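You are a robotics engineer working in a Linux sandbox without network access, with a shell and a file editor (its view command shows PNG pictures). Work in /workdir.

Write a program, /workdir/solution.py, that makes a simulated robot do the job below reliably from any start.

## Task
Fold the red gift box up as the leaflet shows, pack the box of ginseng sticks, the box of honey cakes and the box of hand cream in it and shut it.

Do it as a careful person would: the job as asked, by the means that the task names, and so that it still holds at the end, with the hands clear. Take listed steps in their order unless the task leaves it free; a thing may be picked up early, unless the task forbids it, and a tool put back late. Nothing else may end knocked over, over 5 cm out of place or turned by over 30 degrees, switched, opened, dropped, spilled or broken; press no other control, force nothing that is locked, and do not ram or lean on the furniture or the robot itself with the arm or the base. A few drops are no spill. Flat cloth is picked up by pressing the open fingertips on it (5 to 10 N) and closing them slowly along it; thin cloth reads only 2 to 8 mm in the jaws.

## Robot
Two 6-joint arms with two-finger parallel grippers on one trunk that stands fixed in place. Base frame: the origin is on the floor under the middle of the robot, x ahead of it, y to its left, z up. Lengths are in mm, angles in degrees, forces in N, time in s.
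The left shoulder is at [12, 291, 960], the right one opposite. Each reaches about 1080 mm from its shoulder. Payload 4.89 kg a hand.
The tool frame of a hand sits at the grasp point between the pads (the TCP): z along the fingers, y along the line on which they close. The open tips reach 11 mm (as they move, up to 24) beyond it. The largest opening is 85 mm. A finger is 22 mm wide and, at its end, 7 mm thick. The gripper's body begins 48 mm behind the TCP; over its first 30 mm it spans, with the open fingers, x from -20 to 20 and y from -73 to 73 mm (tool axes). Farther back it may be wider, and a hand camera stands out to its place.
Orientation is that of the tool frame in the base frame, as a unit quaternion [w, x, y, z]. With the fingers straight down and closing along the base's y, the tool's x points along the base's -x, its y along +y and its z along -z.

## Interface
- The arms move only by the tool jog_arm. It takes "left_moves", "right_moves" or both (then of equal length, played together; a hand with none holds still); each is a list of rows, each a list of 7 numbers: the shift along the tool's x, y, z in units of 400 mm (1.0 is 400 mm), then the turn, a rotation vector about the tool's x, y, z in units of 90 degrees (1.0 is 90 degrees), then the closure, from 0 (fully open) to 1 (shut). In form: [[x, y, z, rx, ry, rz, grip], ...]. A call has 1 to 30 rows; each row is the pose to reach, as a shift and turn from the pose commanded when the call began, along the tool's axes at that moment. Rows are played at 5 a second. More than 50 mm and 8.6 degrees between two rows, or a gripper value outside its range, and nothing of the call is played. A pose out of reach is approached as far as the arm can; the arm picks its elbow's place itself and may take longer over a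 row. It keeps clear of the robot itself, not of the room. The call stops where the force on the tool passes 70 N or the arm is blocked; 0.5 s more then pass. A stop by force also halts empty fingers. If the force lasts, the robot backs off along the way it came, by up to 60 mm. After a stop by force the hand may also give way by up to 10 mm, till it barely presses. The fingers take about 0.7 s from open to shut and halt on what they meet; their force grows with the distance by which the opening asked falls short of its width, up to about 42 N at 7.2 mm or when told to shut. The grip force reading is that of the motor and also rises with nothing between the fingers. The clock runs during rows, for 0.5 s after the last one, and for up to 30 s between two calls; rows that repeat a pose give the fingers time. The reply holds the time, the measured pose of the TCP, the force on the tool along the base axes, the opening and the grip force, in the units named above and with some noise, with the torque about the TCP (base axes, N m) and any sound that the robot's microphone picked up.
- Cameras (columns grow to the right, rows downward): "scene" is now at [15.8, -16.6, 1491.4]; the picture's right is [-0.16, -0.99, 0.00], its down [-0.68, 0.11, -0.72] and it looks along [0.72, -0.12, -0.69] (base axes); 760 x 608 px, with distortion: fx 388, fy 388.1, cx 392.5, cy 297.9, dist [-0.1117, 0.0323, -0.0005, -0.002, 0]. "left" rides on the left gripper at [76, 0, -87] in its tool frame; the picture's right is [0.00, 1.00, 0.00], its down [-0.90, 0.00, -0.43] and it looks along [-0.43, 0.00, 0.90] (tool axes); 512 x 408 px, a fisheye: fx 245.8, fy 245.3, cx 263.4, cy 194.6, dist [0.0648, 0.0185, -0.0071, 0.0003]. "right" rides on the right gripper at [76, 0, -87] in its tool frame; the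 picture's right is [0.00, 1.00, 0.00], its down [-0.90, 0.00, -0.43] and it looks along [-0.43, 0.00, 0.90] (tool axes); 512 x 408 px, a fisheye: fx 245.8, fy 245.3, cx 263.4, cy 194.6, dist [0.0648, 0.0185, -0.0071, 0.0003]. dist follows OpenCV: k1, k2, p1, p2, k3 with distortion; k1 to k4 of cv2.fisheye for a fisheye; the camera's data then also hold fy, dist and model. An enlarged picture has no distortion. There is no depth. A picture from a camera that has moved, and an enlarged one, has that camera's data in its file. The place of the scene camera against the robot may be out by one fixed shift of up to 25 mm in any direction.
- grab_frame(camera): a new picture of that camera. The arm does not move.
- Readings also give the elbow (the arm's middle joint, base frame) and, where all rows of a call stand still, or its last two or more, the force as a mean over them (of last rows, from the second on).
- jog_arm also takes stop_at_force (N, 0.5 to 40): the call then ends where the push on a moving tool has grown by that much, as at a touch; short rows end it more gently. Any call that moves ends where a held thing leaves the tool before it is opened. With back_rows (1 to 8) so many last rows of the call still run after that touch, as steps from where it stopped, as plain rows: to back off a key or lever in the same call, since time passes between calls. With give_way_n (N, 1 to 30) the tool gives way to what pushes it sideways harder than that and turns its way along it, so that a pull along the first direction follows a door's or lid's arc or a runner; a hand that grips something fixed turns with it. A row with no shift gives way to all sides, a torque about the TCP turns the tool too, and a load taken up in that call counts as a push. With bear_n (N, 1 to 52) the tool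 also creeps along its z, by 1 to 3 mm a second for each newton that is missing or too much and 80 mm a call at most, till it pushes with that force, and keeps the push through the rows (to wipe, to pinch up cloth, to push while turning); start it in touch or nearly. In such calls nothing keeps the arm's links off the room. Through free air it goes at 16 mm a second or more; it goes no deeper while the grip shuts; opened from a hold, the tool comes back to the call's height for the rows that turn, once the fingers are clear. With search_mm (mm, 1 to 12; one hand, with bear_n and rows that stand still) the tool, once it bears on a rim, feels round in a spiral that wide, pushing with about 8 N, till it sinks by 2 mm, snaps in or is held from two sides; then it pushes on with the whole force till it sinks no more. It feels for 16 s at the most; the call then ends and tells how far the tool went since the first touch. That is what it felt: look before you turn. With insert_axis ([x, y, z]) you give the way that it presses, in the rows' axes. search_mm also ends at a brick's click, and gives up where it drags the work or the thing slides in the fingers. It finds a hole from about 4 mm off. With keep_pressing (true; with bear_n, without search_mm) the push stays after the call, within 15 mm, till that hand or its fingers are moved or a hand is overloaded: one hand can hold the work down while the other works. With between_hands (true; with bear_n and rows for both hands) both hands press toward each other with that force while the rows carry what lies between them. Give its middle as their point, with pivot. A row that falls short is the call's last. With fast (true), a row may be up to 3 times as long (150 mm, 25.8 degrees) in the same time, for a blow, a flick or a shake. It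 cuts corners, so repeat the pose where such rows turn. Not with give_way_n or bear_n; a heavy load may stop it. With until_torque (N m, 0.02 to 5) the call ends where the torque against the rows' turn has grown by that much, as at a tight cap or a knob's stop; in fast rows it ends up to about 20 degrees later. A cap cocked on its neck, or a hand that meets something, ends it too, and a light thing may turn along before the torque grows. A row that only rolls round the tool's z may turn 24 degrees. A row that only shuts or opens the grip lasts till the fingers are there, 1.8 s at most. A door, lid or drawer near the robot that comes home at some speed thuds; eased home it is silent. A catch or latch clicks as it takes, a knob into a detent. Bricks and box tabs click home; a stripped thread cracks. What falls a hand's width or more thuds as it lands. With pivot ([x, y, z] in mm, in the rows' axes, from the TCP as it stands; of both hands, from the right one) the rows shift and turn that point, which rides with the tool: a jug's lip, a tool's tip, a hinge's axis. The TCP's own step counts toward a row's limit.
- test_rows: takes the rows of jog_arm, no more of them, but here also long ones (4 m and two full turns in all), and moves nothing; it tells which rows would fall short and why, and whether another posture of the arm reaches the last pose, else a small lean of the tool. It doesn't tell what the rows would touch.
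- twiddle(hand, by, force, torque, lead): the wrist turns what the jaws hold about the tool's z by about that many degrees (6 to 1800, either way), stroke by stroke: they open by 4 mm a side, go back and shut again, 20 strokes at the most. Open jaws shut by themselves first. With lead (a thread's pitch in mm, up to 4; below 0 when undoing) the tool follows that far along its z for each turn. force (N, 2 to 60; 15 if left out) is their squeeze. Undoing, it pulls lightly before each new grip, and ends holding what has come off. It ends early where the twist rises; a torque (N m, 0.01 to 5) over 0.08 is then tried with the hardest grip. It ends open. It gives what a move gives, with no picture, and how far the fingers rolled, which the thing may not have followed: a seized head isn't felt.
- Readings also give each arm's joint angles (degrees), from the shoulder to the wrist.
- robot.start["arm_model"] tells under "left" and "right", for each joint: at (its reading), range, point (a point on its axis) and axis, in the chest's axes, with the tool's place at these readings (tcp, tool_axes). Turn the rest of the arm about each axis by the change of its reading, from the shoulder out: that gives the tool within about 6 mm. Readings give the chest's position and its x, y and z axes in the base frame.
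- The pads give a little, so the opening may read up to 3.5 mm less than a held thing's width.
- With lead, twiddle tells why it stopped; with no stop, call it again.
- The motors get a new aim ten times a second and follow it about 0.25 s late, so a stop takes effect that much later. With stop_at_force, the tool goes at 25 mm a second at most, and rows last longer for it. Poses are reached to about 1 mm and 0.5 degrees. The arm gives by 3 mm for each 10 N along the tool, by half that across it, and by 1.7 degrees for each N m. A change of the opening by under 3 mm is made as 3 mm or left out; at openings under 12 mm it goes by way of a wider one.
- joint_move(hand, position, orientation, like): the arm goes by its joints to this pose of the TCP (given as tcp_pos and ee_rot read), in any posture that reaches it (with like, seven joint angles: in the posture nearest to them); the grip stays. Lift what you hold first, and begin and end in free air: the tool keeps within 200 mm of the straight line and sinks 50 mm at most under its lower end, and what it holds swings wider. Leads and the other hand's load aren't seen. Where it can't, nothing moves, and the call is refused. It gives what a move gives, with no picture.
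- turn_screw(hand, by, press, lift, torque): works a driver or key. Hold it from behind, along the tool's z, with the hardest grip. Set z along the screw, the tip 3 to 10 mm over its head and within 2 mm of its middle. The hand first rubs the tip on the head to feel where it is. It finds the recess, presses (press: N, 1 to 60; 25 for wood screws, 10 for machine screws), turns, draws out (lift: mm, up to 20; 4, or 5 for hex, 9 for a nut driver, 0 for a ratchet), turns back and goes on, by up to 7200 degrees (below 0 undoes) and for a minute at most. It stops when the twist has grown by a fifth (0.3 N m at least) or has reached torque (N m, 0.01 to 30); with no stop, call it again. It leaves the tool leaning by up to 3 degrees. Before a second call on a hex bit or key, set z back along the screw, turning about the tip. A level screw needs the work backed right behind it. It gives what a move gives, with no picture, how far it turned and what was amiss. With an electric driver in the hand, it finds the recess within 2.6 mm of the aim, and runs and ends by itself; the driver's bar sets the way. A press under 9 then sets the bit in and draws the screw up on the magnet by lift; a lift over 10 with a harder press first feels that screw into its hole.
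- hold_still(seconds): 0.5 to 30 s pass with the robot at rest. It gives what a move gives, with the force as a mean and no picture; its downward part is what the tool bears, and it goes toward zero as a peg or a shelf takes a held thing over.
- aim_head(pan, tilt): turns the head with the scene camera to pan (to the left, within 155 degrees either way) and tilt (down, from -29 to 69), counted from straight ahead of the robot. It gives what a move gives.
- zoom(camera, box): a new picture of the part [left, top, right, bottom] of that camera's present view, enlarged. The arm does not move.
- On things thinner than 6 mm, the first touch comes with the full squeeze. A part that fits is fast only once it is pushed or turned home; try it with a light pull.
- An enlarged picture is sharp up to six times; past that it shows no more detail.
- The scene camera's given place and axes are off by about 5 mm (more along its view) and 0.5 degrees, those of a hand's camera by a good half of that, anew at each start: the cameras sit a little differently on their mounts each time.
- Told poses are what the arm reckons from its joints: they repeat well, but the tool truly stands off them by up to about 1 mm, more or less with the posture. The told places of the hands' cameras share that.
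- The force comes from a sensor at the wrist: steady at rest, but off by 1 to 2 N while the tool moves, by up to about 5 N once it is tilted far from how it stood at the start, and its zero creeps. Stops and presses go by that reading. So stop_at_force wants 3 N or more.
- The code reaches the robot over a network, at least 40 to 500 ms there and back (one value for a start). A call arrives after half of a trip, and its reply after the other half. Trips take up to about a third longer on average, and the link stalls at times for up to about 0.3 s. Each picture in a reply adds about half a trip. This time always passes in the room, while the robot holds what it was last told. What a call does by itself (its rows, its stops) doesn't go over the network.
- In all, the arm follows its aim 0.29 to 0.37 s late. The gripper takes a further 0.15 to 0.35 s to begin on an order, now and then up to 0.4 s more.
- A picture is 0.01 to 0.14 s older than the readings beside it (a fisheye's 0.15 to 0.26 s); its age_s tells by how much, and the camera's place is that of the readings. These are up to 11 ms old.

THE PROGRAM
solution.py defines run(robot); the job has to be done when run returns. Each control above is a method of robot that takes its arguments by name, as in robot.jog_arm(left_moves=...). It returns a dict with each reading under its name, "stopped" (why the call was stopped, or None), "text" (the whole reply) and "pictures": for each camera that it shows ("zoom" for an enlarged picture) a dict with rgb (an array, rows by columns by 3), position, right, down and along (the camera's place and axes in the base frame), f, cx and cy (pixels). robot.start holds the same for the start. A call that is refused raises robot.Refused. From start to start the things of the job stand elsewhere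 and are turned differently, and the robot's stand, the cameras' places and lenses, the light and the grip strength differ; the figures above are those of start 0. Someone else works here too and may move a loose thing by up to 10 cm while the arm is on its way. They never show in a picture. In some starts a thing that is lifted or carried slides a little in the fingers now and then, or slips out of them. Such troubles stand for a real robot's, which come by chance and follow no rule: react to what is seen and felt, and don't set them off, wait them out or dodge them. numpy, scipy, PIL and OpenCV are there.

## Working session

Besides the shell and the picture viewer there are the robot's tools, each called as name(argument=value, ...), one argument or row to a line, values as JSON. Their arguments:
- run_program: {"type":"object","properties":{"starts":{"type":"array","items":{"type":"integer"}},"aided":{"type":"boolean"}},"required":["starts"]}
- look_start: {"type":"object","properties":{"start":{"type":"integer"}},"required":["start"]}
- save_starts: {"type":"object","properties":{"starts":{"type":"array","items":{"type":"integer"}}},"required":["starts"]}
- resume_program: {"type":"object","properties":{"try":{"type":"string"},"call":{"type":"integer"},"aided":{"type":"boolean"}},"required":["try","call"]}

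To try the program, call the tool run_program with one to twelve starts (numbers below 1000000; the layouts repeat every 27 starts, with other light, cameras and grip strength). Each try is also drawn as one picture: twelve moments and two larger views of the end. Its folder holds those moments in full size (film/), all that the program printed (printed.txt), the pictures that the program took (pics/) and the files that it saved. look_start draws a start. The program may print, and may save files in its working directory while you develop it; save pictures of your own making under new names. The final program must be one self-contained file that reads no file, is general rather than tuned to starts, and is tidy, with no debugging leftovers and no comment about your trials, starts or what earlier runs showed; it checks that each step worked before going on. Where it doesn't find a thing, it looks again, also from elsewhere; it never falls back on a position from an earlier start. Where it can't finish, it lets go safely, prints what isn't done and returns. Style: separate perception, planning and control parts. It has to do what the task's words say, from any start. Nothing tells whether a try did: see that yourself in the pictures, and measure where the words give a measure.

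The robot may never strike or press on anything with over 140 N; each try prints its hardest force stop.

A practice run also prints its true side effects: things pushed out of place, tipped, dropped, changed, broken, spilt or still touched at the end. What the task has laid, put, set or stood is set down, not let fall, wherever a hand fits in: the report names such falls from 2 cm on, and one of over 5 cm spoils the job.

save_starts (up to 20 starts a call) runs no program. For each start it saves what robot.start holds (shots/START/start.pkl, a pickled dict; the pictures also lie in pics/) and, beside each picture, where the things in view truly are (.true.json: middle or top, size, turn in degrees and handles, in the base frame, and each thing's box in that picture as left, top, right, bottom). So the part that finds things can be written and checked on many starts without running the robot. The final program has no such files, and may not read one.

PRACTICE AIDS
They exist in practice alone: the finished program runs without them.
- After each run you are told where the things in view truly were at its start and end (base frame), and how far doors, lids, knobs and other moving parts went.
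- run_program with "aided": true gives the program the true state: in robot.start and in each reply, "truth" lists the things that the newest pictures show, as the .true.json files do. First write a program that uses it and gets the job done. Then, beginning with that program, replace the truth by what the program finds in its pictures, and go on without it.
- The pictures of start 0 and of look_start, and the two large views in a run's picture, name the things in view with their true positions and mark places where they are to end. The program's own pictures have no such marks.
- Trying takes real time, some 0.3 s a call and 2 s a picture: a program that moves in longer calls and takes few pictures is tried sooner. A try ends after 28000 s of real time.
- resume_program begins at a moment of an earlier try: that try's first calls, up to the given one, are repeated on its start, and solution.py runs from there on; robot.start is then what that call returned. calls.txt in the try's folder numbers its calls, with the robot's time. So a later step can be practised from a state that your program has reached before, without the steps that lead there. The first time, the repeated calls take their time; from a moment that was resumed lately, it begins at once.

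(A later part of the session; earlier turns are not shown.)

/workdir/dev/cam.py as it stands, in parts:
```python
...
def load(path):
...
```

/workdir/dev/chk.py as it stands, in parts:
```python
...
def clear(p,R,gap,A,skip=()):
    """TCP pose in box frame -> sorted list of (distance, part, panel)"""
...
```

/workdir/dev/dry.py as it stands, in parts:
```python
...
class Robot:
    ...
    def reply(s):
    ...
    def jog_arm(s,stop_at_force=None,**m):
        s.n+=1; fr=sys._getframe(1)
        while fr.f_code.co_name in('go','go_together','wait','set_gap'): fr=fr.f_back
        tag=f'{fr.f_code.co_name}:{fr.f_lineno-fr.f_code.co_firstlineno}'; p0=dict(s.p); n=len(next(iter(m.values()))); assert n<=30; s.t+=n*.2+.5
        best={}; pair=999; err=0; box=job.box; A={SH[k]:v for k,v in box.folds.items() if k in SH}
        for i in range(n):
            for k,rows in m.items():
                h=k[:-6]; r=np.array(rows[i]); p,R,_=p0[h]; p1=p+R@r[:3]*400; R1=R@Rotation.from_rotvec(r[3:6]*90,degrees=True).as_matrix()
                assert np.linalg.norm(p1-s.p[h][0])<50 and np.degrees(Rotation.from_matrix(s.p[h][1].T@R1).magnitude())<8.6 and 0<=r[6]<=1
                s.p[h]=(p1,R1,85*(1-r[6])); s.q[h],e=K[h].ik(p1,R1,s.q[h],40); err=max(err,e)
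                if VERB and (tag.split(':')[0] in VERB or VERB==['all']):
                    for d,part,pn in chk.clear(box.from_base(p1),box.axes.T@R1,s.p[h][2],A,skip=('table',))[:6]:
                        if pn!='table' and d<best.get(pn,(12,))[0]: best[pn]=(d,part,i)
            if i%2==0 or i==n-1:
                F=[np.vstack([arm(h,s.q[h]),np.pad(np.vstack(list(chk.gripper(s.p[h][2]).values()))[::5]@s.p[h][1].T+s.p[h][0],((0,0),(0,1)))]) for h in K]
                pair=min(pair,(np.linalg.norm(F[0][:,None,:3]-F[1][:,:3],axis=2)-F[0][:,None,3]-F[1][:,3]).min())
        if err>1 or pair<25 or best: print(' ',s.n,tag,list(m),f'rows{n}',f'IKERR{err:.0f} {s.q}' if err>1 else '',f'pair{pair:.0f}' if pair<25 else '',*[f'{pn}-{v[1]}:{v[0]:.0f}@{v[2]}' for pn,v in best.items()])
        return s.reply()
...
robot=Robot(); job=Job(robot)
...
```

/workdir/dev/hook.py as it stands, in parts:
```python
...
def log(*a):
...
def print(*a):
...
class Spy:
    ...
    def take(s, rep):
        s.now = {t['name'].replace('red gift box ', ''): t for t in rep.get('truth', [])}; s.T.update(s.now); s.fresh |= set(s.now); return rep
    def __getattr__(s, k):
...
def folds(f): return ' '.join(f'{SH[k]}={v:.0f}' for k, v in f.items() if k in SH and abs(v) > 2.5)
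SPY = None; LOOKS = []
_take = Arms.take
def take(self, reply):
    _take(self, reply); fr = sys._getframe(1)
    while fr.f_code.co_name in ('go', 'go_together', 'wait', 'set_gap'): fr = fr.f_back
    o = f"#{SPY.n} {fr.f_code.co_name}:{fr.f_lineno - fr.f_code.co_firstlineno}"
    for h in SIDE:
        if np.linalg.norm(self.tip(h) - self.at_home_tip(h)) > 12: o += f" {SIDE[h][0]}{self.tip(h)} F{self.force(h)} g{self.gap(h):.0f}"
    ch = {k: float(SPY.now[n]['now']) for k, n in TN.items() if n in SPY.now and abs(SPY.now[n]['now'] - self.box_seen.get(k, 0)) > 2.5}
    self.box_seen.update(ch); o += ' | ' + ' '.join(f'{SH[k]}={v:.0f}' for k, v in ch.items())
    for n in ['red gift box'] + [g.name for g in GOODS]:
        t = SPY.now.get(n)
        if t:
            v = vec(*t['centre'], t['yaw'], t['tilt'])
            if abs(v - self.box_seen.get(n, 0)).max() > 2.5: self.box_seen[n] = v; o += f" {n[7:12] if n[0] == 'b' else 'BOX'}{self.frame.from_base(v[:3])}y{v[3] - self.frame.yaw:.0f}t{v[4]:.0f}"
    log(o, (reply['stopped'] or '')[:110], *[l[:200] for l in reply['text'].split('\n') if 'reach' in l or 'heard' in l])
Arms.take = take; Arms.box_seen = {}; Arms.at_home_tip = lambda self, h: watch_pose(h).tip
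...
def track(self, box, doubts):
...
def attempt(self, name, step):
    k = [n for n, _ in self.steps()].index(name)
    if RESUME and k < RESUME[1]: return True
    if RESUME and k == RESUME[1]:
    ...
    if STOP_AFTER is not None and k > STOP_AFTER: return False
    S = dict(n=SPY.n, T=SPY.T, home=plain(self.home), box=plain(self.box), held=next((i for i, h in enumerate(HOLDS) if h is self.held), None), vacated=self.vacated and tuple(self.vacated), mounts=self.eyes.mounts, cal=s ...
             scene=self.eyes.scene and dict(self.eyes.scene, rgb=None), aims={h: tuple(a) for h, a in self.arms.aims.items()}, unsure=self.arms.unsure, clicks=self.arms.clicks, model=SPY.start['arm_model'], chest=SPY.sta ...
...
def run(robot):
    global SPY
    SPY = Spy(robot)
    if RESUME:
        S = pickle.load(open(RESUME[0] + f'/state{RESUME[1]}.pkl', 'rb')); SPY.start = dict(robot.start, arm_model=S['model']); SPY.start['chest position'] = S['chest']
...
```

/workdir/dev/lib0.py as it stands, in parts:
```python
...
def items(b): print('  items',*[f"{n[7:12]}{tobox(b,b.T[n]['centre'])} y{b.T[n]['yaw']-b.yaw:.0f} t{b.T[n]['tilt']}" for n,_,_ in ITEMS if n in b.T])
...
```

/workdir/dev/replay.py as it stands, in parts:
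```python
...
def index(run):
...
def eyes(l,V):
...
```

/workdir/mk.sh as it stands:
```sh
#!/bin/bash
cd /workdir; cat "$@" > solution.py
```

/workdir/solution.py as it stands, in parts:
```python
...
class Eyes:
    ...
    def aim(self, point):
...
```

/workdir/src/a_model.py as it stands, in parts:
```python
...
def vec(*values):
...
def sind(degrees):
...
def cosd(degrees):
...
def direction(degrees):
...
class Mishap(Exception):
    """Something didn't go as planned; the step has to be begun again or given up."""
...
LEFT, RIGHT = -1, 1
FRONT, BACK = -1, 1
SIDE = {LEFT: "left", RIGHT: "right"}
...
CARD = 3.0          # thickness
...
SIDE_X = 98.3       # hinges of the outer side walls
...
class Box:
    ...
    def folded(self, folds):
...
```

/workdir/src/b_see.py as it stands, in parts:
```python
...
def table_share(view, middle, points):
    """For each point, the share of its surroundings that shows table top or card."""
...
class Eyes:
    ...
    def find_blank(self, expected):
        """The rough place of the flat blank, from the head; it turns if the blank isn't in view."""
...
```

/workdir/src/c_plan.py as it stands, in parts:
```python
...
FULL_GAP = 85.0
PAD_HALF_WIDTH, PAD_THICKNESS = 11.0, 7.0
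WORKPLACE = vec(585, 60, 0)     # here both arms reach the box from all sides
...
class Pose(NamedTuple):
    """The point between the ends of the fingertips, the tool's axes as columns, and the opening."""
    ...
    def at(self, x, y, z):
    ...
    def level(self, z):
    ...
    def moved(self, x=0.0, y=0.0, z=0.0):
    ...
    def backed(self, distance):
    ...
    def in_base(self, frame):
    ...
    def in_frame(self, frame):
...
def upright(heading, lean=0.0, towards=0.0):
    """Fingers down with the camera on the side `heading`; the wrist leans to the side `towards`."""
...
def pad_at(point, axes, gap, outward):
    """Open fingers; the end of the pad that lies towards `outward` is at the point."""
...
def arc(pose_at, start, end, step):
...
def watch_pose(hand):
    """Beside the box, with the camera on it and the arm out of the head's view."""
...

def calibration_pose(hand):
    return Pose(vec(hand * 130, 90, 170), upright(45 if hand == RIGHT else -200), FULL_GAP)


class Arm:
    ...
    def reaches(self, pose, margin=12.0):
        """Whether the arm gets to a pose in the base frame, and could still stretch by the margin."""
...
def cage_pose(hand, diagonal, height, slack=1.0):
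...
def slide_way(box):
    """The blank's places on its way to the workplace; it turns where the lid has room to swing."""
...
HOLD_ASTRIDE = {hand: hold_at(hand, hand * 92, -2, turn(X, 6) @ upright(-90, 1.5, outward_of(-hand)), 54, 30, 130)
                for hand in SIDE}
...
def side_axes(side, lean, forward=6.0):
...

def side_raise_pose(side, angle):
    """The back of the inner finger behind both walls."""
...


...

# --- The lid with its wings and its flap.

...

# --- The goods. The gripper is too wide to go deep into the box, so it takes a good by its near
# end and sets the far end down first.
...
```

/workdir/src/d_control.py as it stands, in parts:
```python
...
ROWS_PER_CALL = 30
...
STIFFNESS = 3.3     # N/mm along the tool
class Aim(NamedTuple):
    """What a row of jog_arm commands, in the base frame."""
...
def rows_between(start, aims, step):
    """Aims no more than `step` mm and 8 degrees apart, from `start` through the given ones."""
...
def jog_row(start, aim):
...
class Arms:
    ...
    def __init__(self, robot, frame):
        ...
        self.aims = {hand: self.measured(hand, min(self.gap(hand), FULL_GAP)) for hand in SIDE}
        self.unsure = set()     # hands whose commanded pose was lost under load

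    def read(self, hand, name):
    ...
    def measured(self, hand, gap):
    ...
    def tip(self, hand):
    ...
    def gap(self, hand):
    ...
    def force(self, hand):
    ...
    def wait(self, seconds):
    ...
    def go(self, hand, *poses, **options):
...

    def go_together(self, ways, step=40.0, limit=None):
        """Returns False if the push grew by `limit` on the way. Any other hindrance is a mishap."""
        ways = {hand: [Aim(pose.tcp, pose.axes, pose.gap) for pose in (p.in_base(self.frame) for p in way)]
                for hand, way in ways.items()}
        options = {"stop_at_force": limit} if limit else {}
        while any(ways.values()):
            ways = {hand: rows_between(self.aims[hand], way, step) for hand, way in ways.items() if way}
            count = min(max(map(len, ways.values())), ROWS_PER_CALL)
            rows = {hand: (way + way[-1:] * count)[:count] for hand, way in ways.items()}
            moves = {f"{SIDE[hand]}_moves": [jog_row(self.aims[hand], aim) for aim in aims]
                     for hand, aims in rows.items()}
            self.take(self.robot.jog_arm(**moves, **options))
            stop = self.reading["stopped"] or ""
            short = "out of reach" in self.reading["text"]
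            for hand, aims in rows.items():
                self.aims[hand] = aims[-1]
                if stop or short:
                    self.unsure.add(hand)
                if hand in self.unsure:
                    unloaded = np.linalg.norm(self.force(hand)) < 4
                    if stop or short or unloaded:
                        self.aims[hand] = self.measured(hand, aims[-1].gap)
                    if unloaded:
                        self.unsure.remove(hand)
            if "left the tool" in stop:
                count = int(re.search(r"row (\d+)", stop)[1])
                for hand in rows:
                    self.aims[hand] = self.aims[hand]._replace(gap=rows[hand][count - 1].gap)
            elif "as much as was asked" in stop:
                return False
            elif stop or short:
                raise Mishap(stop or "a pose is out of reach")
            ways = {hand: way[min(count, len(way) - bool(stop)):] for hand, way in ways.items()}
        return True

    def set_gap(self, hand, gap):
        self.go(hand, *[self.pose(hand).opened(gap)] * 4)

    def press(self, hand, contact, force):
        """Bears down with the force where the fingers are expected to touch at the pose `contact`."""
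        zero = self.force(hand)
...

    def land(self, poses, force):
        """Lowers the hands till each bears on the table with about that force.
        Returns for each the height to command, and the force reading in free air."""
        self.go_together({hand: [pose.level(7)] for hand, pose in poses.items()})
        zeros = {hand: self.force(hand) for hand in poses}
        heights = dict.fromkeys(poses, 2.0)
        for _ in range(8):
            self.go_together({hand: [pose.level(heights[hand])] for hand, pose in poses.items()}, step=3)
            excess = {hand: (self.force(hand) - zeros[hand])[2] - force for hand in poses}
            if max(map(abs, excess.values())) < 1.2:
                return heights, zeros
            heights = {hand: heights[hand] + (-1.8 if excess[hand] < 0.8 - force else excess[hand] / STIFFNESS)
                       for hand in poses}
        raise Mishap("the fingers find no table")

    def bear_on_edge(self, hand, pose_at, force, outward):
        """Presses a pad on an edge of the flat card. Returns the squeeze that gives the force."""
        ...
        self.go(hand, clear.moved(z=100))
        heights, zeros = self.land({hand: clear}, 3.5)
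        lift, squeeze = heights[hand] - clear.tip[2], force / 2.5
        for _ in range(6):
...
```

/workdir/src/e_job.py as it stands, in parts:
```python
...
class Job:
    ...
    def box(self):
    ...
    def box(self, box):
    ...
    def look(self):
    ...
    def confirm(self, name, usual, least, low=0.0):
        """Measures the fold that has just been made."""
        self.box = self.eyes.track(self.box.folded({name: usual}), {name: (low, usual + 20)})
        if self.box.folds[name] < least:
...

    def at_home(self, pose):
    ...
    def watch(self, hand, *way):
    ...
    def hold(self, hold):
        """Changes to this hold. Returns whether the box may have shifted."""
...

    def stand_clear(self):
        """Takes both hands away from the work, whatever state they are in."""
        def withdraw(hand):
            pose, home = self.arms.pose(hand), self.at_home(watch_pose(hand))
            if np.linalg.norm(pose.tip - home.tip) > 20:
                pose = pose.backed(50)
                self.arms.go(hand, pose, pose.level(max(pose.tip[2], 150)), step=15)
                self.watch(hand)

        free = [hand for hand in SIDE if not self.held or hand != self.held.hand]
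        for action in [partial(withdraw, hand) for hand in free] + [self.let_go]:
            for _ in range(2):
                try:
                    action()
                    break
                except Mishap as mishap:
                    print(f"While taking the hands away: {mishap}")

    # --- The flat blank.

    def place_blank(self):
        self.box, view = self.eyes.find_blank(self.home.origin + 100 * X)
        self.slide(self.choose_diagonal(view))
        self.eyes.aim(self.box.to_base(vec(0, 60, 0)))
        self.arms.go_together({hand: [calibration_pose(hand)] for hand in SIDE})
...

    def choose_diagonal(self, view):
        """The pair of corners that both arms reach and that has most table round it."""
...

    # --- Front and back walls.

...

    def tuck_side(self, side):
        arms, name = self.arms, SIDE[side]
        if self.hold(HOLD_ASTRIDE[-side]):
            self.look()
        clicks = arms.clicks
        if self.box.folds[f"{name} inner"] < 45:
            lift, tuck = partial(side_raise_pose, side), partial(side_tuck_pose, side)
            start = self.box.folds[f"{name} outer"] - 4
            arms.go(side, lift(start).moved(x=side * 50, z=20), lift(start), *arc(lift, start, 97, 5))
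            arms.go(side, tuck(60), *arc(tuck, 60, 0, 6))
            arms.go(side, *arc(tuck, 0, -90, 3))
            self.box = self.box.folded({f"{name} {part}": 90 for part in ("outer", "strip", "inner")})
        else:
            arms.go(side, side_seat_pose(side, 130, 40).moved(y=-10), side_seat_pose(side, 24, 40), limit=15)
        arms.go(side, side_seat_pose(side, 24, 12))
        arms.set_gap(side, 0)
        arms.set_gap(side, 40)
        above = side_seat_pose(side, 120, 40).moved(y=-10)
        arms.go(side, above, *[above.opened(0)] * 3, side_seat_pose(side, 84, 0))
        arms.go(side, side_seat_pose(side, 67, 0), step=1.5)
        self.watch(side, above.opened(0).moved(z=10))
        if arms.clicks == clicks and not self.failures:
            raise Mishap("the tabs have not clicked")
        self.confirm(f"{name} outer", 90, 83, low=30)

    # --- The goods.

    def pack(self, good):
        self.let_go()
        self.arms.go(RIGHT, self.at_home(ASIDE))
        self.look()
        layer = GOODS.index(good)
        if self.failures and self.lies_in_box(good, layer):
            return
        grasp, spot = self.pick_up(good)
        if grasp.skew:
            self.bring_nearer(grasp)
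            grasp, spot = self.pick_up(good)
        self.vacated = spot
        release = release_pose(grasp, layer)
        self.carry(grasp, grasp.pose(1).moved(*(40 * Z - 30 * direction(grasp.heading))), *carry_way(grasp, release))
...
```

```bash
cd /workdir; python3 - <<'E'
s=open('src/d_control.py').read()
old=s[s.index("    def go_together("):s.index("    def set_gap(")]
new='''    def go_together(self, ways, step=40.0, limit=None):
        """Returns False if the push grew by `limit` on the way. Any other hindrance is a mishap."""
        ways = {hand: [Aim(pose.tcp, pose.axes, pose.gap) for pose in (p.in_base(self.frame) for p in way)]
                for hand, way in ways.items()}
        while any(ways.values()):
            self.recover_aims()
            ways = {hand: rows_between(self.aims[hand], way, step) for hand, way in ways.items() if way}
            resting = {hand: [aim] for hand, aim in self.aims.items() if hand not in ways and self.is_loaded(hand)}
            count = min(max(map(len, ways.values())), ROWS_PER_CALL)
            played, stop = self.play({hand: (way + way[-1:] * count)[:count] for hand, way in ways.items()}, limit)
            touched = "as much as was asked" in stop
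            if stop and not touched and "left the tool" not in stop:
                raise Mishap(stop)
            if stop and resting:
                self.play(resting)
            if touched:
                return False
            ways = {hand: way[min(played, len(way) - bool(stop)):] for hand, way in ways.items()}
        return True

    def play(self, rows, limit=None):
        """One call of jog_arm. Returns how many rows were played, and why it stopped if it did.
        A stop makes the robot forget what both hands were aiming at."""
        moves = {f"{SIDE[hand]}_moves": [jog_row(self.aims[hand], aim) for aim in aims] for hand, aims in rows.items()}
        self.take(self.robot.jog_arm(**moves, **({"stop_at_force": limit} if limit else {})))
        shortfall = re.search(r"\\w+ hand out of reach.*", self.reading["text"])
        stop = self.reading["stopped"] or (shortfall[0] if shortfall else "")
        row = re.search(r"row (\\d+)", stop)
        played = int(row[1]) if row else max(map(len, rows.values()))
        self.aims.update({hand: aims[played - 1] for hand, aims in rows.items()})
        if stop:
            self.aims = {hand: self.measured(hand, aim.gap) for hand, aim in self.aims.items()}
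            self.unsure = set(SIDE)
        return played, stop

    def recover_aims(self):
        """A hand at rest in free air stands where it is commanded."""
        if not all(map(self.is_loaded, self.unsure)):
            self.wait(0.5)
            for hand in [hand for hand in self.unsure if not self.is_loaded(hand)]:
                self.aims[hand] = self.measured(hand, self.aims[hand].gap)
                self.unsure.remove(hand)

'''
s=s.replace(old,new)
s=s.replace('''    def take(self, reply):''','''    def is_loaded(self, hand):
        return np.linalg.norm(self.force(hand)) > 3.5

    def take(self, reply):''')
s=s.replace("# hands whose commanded pose was lost under load","# hands whose commanded pose was lost in a stop")
open('src/d_control.py','w').write(s)

s=open('src/c_plan.py').read()
old=s[s.index("def side_raise_pose("):s.index("# --- The lid with its wings")]
new='''def inner_wall_point(side, outer, bend, length, outside):
    """A point on the inner wall, which is bent against the outer one at both edges of the strip between them."""
    reach = 75 * direction(outer) + 6.8 * direction(outer + bend / 2) + length * direction(outer + bend)
    x, z, _ = reach + outside * direction(outer + bend - 90)
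    return vec(side * (SIDE_X + x), 0, CARD / 2 + z)


def side_raise_pose(side, bend, outer):
    """The back of the inner finger behind both walls."""
    lean = np.interp(outer, [45, 100], [45, 35])
    point = inner_wall_point(side, outer, bend, 46, 0) + PAD_THICKNESS * vec(side * cosd(lean), 0, -sind(lean))
    return pad_at(point, side_axes(side, lean), 70, -side * X)


def side_catch_pose(side, outer):
    """For an inner wall that is bent over already: the outer finger raises the outer wall."""
    point = vec(side * (SIDE_X + 62 * cosd(outer) + 2 * sind(outer)), 0, CARD / 2 + 62 * sind(outer) - 2 * cosd(outer))
    return pad_at(point, side_axes(side, np.interp(outer, [40, 90], [55, 25])), FULL_GAP, side * X)


def side_tuck_pose(side, bend):
    """The inner finger takes the inner wall over and down; the other one backs the outer wall."""
    lean = np.interp(bend, [30, 60, 90, 110, 150, 180], [33, 25, 20, 17, 6, 0])
    point = inner_wall_point(side, 90, bend, 54, CARD / 2 + PAD_THICKNESS * max(0, cosd(bend + lean)))
    return pad_at(point, side_axes(side, lean), min(70, (SIDE_X + 2 - side * point[0]) / cosd(lean)), -side * X)


def side_seat_pose(side, height, gap, lean=0.0):
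    return Pose(vec(side * (95 - lean / 3), 0, height), side_axes(side, lean), gap)


'''
s=s.replace(old,new)
s=s.replace('''def calibration_pose(hand):''','''def overview_pose(hand):
    return Pose(vec(hand * 120, 0, 150), upright(-90), 0.0)


def calibration_pose(hand):''')
open('src/c_plan.py','w').write(s)

s=open('src/e_job.py').read()
old=s[s.index("    def tuck_side("):s.index("    # --- The goods.")]
new='''    def tuck_side(self, side):
        arms = self.arms
        outer, strip, inner = (f"{SIDE[side]} {part}" for part in ("outer", "strip", "inner"))
        if self.hold(HOLD_ASTRIDE[-side]):
            self.look()
        if self.failures:
            sprung = self.box.folded({outer: 45, strip: 45, inner: 45})
            self.box = self.eyes.track(sprung, {inner: (-45, 135), outer: (20, 95)})
        clicks, stood = arms.clicks, self.box.folds[outer] > 80
        if not stood:
            self.bend_inner_wall(side, self.box.folds[outer], self.box.folds[strip] + self.box.folds[inner])
            self.squeeze_side(side)
        self.box = self.box.folded({outer: 90, strip: 90, inner: 90})
        arms.go(side, side_seat_pose(side, 120, 40).moved(y=-10))
        arms.set_gap(side, 0)
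        arms.go(side, side_seat_pose(side, 84, 0))
        arms.go(side, side_seat_pose(side, 67, 0), step=1.5)
        self.watch(side, side_seat_pose(side, 130, 0).moved(y=-10))
        if arms.clicks == clicks and not stood:
            raise Mishap("the tabs have not clicked")
        self.confirm(outer, 90, 83, low=30)

    def bend_inner_wall(self, side, outer, bend):
        arms, tuck = self.arms, partial(side_tuck_pose, side)
        if bend < 70:
            lift, bend = partial(side_raise_pose, side, max(bend - 10, 0)), max(bend + 7, 30)
            arms.go(side, lift(outer - 4).moved(x=side * 50, z=20), lift(outer - 4), *arc(lift, outer - 4, 97, 5))
        else:
            lift, bend = partial(side_catch_pose, side), 84
            arms.go(side, lift(outer - 6).backed(70), lift(outer - 6), *arc(lift, outer - 6, 90, 5))
        arms.go(side, tuck(bend), *arc(tuck, bend, 90, 6))
        arms.go(side, *arc(tuck, 90, 180, 3))

    def squeeze_side(self, side):
        """The tabs may wedge on the floor short of their slots; rocking the hand lifts them along."""
        for lean in (0, 9, 13, 16):
            self.arms.go(side, *[side_seat_pose(side, 24, 0, lean)] * 3, *[side_seat_pose(side, 24, 0)] * 2)
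            if self.arms.gap(side) < 12:
                break
        self.arms.set_gap(side, 40)

'''
s=s.replace(old,new)
s=s.replace("(low, usual + 20)","(low, usual + 10)")
old=s[s.index("    def stand_clear("):s.index("    # --- The flat blank.")]
new='''    def stand_clear(self):
        """Takes both hands away from the work, whatever state they are in."""
        def withdraw(hand):
            if self.arms.gap(hand) > self.arms.pose(hand).gap + 2:
                self.arms.set_gap(hand, min(self.arms.gap(hand) + 20, FULL_GAP))
            pose = self.arms.pose(hand)
            if np.linalg.norm(pose.tip - self.at_home(watch_pose(hand)).tip) > 20:
                pose = pose.backed(50)
                self.arms.go(hand, pose, pose.level(max(pose.tip[2], 150)), step=15)

        free = [hand for hand in SIDE if not self.held or hand != self.held.hand]
        for action in [partial(move, hand) for hand in free for move in (withdraw, self.watch)] + [self.let_go]:
            for _ in range(2):
                try:
                    action()
                    break
                except Mishap as mishap:
                    print(f"While taking the hands away: {mishap}")

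'''
s=s.replace(old,new)
s=s.replace('''        self.box, view = self.eyes.find_blank(self.home.origin + 100 * X)
        self.slide(self.choose_diagonal(view))
''','''        self.box, view = seen, view = self.eyes.find_blank(self.home.origin + 100 * X)
        self.arms.go_together({hand: [overview_pose(hand)] for hand in SIDE})
        self.look()
        self.slide(self.choose_diagonal(view, seen))
''').replace("self.box, view = seen, view = self.eyes.find_blank(self.home.origin + 100 * X)","seen, view = self.eyes.find_blank(self.home.origin + 100 * X)\n        self.box = seen")
old=s[s.index("    def choose_diagonal("):s.index("    # --- Front and back walls.")]
new='''    def choose_diagonal(self, view, seen):
        """The pair of corners that both arms reach and that has most table round it."""
        def merit(diagonal):
            poses = {hand: cage_pose(hand, diagonal, 50, 12) for hand in SIDE}
            return (all(self.models[hand].reaches(pose.in_base(self.box)) for hand, pose in poses.items()),
                    min(table_share(view, seen.origin, [pose.level(0).in_base(seen).tip for pose in poses.values()])))

        return sorted((FRONT, BACK), key=merit, reverse=True)[self.failures // 2]

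    def slide(self, diagonal):
        """The fingers skim the table; pressed on it, they would chatter."""
        arms = self.arms

        def cage(height, slack):
            return {hand: [cage_pose(hand, diagonal, height, slack)] for hand in SIDE}

        for _ in range(3):
            arms.go_together(cage(45, 12))
            before = self.box
            self.look()
            if np.linalg.norm(self.box.origin - before.origin) < 6:
                break
        heights = arms.land({hand: way[0] for hand, way in cage(0, 12).items()}, 2.5)[0]
        table = self.box.origin[2] + np.mean([arms.tip(hand)[2] for hand in SIDE])
        self.home = replace(self.home, origin=WORKPLACE + table * Z)
        skim = {hand: cage_pose(hand, diagonal, heights[hand] + 2.5 / STIFFNESS + 0.2) for hand in SIDE}
        arms.go_together({hand: [pose] for hand, pose in skim.items()}, step=4)
        arms.go_together({hand: [pose.in_base(place).in_frame(self.box) for place in slide_way(self.box)]
                          for hand, pose in skim.items()})
        self.box = self.home
        arms.go_together(cage(1, 6))
        arms.go_together(cage(60, 6))

'''
s=s.replace(old,new)
open('src/e_job.py','w').write(s)
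s=open('dev/hook.py').read()
s=s.replace("('go', 'go_together', 'wait', 'set_gap')","('go', 'go_together', 'wait', 'set_gap', 'play')")
s=s.replace("""    o = f"#{SPY.n} {fr""","""    tip = lambda h: self.in_frame(self.measured(h, min(max(self.gap(h), 0), 85))).tip
    o = f"#{SPY.n} {fr""").replace("np.linalg.norm(self.tip(h) - self.at_home_tip(h)) > 12: o += f\" {SIDE[h][0]}{self.tip(h)}","np.linalg.norm(tip(h) - self.at_home_tip(h)) > 22: o += f\" {SIDE[h][0]}{tip(h)}")
s=s.replace("(reply['stopped'] or '')[:110]","(reply['stopped'] or '')[11:75]")
open('dev/hook.py','w').write(s)
s=open('dev/dry.py').read()
s=s.replace("('go','go_together','wait','set_gap')","('go','go_together','wait','set_gap','play')")
open('dev/dry.py','w').write(s)
E
python3 dev/dry.py 20 | tr '\n' ';' | cut -c1-1500; echo; for i in 0 3 7 8 9 11 15 16 17 18 19 21 25; do ONLY=0 python3 dev/dry.py $i; done
```

```text
0 slide the blank to the workplace 0 0s;1 crease the front wall 15 38s;  24 crease_front:9 ['right_moves'] rows16  pair14;  25 watch:1 ['right_moves'] rows27  pair16;2 raise the lid end 25 58s;3 fold up the front wall 40 91s;4 fold up the back wall 50 125s;5 turn in the right front ear 60 160s;6 turn in the right back ear 63 179s;7 turn in the left front ear 66 198s;8 turn in the left back ear 75 226s;9 set the front and back walls upright 78 245s;10 raise the left outer wall 83 259s;11 lock the left inner wall 92 275s;12 raise the right outer wall 102 299s;13 lock the right inner wall 117 324s;14 pack the box of ginseng sticks 127 347s;15 pack the box of honey cakes 147 377s;16 pack the box of hand cream 164 402s;  fetch (40, np.float64(7.795454545454545), np.float64(2.227272727272727));17 turn in the right wing 190 444s;18 turn in the left wing 200 477s;19 crease the flap 212 513s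;20 shut the lid 218 536s;
```

```bash
cd /workdir; python3 - <<'E'
s=open('src/d_control.py').read()
old=s[s.index("    def land("):s.index("    def bear_on_edge(")]
new='''    def land(self, poses, force):
        """Lowers the hands till each bears on the table with about that force.
        Returns for each the height at which it begins to touch, and the force reading in free air."""
        self.go_together({hand: [pose.level(7)] for hand, pose in poses.items()})
        zeros = {hand: self.force(hand) for hand in poses}
        heights = dict.fromkeys(poses, 2.0)
        for _ in range(8):
            self.go_together({hand: [pose.level(heights[hand])] for hand, pose in poses.items()}, step=3)
            loads = {hand: (self.force(hand) - zeros[hand])[2] for hand in poses}
            touch = {hand: heights[hand] + loads[hand] / STIFFNESS for hand in poses}
            if all(abs(load - force) < 1.2 for load in loads.values()):
                return touch, zeros
            heights = {hand: touch[hand] - (1.8 if loads[hand] < 0.8 else force / STIFFNESS) for hand in poses}
        raise Mishap("the fingers find no table")

'''
s=s.replace(old,new)
s=s.replace('''        heights, zeros = self.land({hand: clear}, 3.5)
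        lift, squeeze = heights[hand] - clear.tip[2], force / 2.5''','''        touch, zeros = self.land({hand: clear}, 3.5)
        lift, squeeze = touch[hand] - 3 / STIFFNESS - clear.tip[2], force / 2.5''')
open('src/d_control.py','w').write(s)
s=open('src/e_job.py').read()
s=s.replace("heights = arms.land({hand: way[0]","touch = arms.land({hand: way[0]").replace("heights[hand] + 2.5 / STIFFNESS + 0.2","touch[hand] + 0.2")
open('src/e_job.py','w').write(s)
s=open('dev/hook.py').read()
s=s.replace("""    global SPY
    SPY = Spy(robot)
""","""    global SPY, RESUME
    SPY = Spy(robot)
    if robot.start.get('time_s', 1) > 0:
        import glob
        now = robot.start['time_s'] if 'time_s' in robot.start else None; best = (9e9,)
        for f in sorted(glob.glob('/workdir/runs/*/state*.pkl')):
            S = pickle.load(open(f, 'rb'))
            if 't' not in S: continue
            d = abs(S['t'] - now) + 0.01 * np.linalg.norm(S['tcp'] - robot.start['right_tcp_pos'])
            if d <= best[0]: best = (d, os.path.dirname(f), int(os.path.basename(f)[5:-4]))
        RESUME = best[1:]; log('RESUME', best)
""")
s=s.replace("S = dict(n=SPY.n,","S = dict(t=SPY.t, tcp=self.arms.read(RIGHT, 'tcp_pos'), n=SPY.n,")
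s=s.replace("s.fresh |= set(s.now); return rep","s.fresh |= set(s.now); s.t = rep.get('time_s', getattr(s, 't', 0)); return rep")
open('dev/hook.py','w').write(s)
E
ONLY=0,1,10,11 python3 dev/dry.py 3; ./mk.sh src/*.py dev/hook.py
```

```text
  23 crease_front:9 ['right_moves'] rows16  pair14
  24 watch:1 ['right_moves'] rows27  pair16
```

run_program(
  starts=[11,0],
  aided=true,
)

```text
start 11: the program ran to its end; ended at 838 s after 413 calls; force stops 0; side effects: none; picture: runs/039_start11/film.png
truly, at the start (base frame, mm): red gift box middle [758.0, -101.0, 726.0], turned -20.0 degrees; box of ginseng sticks middle [961.0, -424.0, 737.0], turned -41.0 degrees; red gift box inside top [759.0, -97.0, 728.0], turned -20.0 degrees; box of honey cakes middle [1022.0, -355.0, 737.0], turned -41.0 degrees; box of hand cream middle [1083.0, -286.0, 737.0], turned -41.0 degrees; red gift box left inner wall middle [554.0, -25.0, 726.0], turned to 0.0 degrees (shut 90.0, open 0.0); red gift box left wall top middle [592.0, -39.0, 726.0], turned to 0.0 degrees (shut 90.0, open 0.0); red gift box left outer wall middle [630.0, -53.0, 726.0], turned to -0.0 degrees (shut 90.0, open 0.0); red gift box left back ear middle [677.0, 31.0, 726.0], turned to 0.0 degrees (shut 90.0, open 0.0); red gift box left lid wing middle [717.0, 118.0, 726.0], turned to 0.0 degrees (shut 90.0, open 0.0); red gift box front wall middle [724.0, -191.0, 726.0], turned to 0.0 degrees (shut 90.0, open 0.0); red gift box left front ear middle [611.0, -147.0, 726.0], turned to -0.0 degrees (shut 90.0, open 0.0); red gift box right front ear middle [838.0, -232.0, 726.0], turned to -0.0 degrees (shut 90.0, open 0.0); red gift box back wall middle [792.0, -10.0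, 726.0], turned to -0.0 degrees (shut 90.0, open 0.0); red gift box lid middle [825.0, 79.0, 726.0], turned to -0.0 degrees (shut 90.0, open 0.0); red gift box tuck flap middle [857.0, 164.0, 726.0], turned to -0.0 degrees (shut 90.0, open 0.0)
truly, at the end (base frame, mm): red gift box middle [577.0, 59.0, 726.0], turned -90.0 degrees; red gift box right wall top middle [577.0, -37.0, 802.0], turned to 90.2 degrees (shut 90.0, open 0.0); red gift box left wall top middle [576.0, 154.0, 801.0], turned to 93.3 degrees (shut 90.0, open 0.0); red gift box right outer wall middle [577.0, -40.0, 764.0], turned to 89.6 degrees (shut 90.0, open 0.0); red gift box right front ear middle [545.0, -37.0, 763.0], turned to 89.5 degrees (shut 90.0, open 0.0); red gift box left outer wall middle [576.0, 157.0, 764.0], turned to 89.7 degrees (shut 90.0, open 0.0); red gift box left front ear middle [544.0, 153.0, 763.0], turned to 89.5 degrees (shut 90.0, open 0.0); red gift box right inner wall middle [577.0, -33.0, 765.0], turned to 89.3 degrees (shut 90.0, open 0.0); red gift box right lid wing middle [578.0, -26.0, 773.0], turned to 94.3 degrees (shut 90.0, open 0.0); red gift box left inner wall middle [576.0, 150.0, 764.0], turned to 86.1 degrees (shut 90.0, open 0.0); red gift box left lid wing middle [577.0, 143.0, 773.0], turned to 94.9 degrees (shut 90.0, open 0.0); red gift box lid middle [577.0, 59.0, 801.0], turned to 89.4 degrees (shut 90.0, open 0.0); red gift box tuck flap middle [520.0, 58.0, 767.0], turned to 90.3 degrees (shut 90.0, open 0.0); red gift box front wall middle [518.0, 58.0, 764.0], turned to 89.3 degrees (shut 90.0, open 0.0); red gift box back wall middle [635.0, 59.0, 764.0], turned to 91.0 degrees (shut 90.0, open 0.0)
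truly, parts that move: red gift box left inner wall turns from 90 (shut) to 0 (open) degrees: 0 at the start, 0 to 107.5 on the way, 86.1 at the end; red gift box left wall top turns from 90 (shut) to 0 (open) degrees: 0 at the start, -0.8 to 97.5 on the way, 93.3 at the end; red gift box left outer wall turns from 90 (shut) to 0 (open) degrees: -0 at the start, -0 to 90.3 on the way, 89.7 at the end; red gift box left back ear turns from 90 (shut) to 0 (open) degrees: 0 at the start, -37.9 to 146.6 on the way, 89.5 at the end; red gift box left lid wing turns from 90 (shut) to 0 (open) degrees: 0 at the start, 0 to 160.9 on the way, 94.9 at the end; red gift box front wall turns from 90 (shut) to 0 (open) degrees: 0 at the start, 0 to 148.2 on the way, 89.3 at the end; red gift box left front ear turns from 90 (shut) to 0 (open) degrees: -0 at the start, -32 to 146.2 on the way, 89.5 at the end; red gift box right front ear turns from 90 (shut) to 0 (open) degrees: -0 at the start, -32 to 147.5 on the way, 89.5 at the end
Could not pack the box of honey cakes: a finger has come down on something
The gift box is folded, packed and shut.

start 0: the program ran to its end; ended at 964 s after 450 calls; force stops 0; side effects: none; picture: runs/039_start0/film.png
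truly, at the start (base frame, mm): red gift box middle [716.0, -73.0, 726.0], turned -13.0 degrees; box of ginseng sticks middle [931.0, -406.0, 737.0], turned -40.0 degrees; red gift box inside top [717.0, -69.0, 728.0], turned -13.0 degrees; box of honey cakes middle [991.0, -335.0, 737.0], turned -40.0 degrees; box of hand cream middle [1050.0, -265.0, 737.0], turned -40.0 degrees; red gift box front wall middle [695.0, -167.0, 726.0], turned to 0.0 degrees (shut 90.0, open 0.0); red gift box left back ear middle [620.0, 47.0, 726.0], turned to 0.0 degrees (shut 90.0, open 0.0); red gift box left lid wing middle [647.0, 139.0, 726.0], turned to 0.0 degrees (shut 90.0, open 0.0); red gift box left front ear middle [577.0, -138.0, 726.0], turned to -0.0 degrees (shut 90.0, open 0.0); red gift box left wall top middle [544.0, -33.0, 726.0], turned to 0.0 degrees (shut 90.0, open 0.0); red gift box left inner wall middle [505.0, -24.0, 726.0], turned to 0.0 degrees (shut 90.0, open 0.0); red gift box left outer wall middle [584.0, -43.0, 726.0], turned to -0.0 degrees (shut 90.0, open 0.0); red gift box right front ear middle [813.0, -193.0, 726.0], turned to -0.0 degrees (shut 90.0, open 0.0); red gift box back wall middle [738.0, 21.0, 726.0], turned to -0.0 degrees (shut 90.0, open 0.0); red gift box lid middle [760.0, 113.0, 726.0], turned to -0.0 degrees (shut 90.0, open 0.0); red gift box tuck flap middle [780.0, 202.0, 726.0], turned to -0.0 degrees (shut 90.0, open 0.0)
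truly, at the end (base frame, mm): red gift box middle [583.0, 58.0, 726.0], turned -89.0 degrees; red gift box right wall top middle [585.0, -37.0, 801.0], turned to 91.6 degrees (shut 90.0, open 0.0); red gift box left wall top middle [581.0, 153.0, 801.0], turned to 92.5 degrees (shut 90.0, open 0.0); red gift box right front ear middle [552.0, -38.0, 763.0], turned to 89.5 degrees (shut 90.0, open 0.0); red gift box right outer wall middle [585.0, -41.0, 764.0], turned to 89.6 degrees (shut 90.0, open 0.0); red gift box left outer wall middle [581.0, 156.0, 764.0], turned to 89.6 degrees (shut 90.0, open 0.0); red gift box left front ear middle [549.0, 152.0, 763.0], turned to 89.5 degrees (shut 90.0, open 0.0); red gift box right inner wall middle [585.0, -33.0, 764.0], turned to 87.9 degrees (shut 90.0, open 0.0); red gift box right lid wing middle [586.0, -27.0, 773.0], turned to 95.2 degrees (shut 90.0, open 0.0); red gift box left inner wall middle [582.0, 149.0, 764.0], turned to 86.9 degrees (shut 90.0, open 0.0); red gift box left lid wing middle [583.0, 142.0, 773.0], turned to 95.6 degrees (shut 90.0, open 0.0); red gift box lid middle [584.0, 58.0, 801.0], turned to 89.6 degrees (shut 90.0, open 0.0); red gift box tuck flap middle [527.0, 57.0, 766.0], turned to 90.1 degrees (shut 90.0, open 0.0); red gift box front wall middle [524.0, 57.0, 764.0], turned to 89.3 degrees (shut 90.0, open 0.0); red gift box back wall middle [642.0, 59.0, 764.0], turned to 91.0 degrees (shut 90.0, open 0.0)
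truly, parts that move: red gift box front wall turns from 90 (shut) to 0 (open) degrees: 0 at the start, 0 to 149.4 on the way, 89.3 at the end; red gift box left back ear turns from 90 (shut) to 0 (open) degrees: 0 at the start, -37.2 to 148.5 on the way, 89.5 at the end; red gift box left lid wing turns from 90 (shut) to 0 (open) degrees: 0 at the start, -0.1 to 161.2 on the way, 95.6 at the end; red gift box left front ear turns from 90 (shut) to 0 (open) degrees: -0 at the start, -37.5 to 145.2 on the way, 89.5 at the end; red gift box left wall top turns from 90 (shut) to 0 (open) degrees: 0 at the start, -0.8 to 95.7 on the way, 92.5 at the end; red gift box left inner wall turns from 90 (shut) to 0 (open) degrees: 0 at the start, 0 to 106.4 on the way, 86.9 at the end; red gift box left outer wall turns from 90 (shut) to 0 (open) degrees: -0 at the start, -0 to 90.3 on the way, 89.6 at the end; red gift box right front ear turns from 90 (shut) to 0 (open) degrees: -0 at the start, -37.5 to 147.7 on the way, 89.5 at the end
Could not slide the blank to the workplace: the blank has not come along
Could not shut the lid: the lid panel is folded by only 83 degrees
Could not shut the lid: the lid panel is folded by only 83 degrees
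Could not shut the lid: the lid panel is folded by only 84 degrees
Could not shut the lid: the lid panel is folded by only 83 degrees
Not done: shut the lid
```

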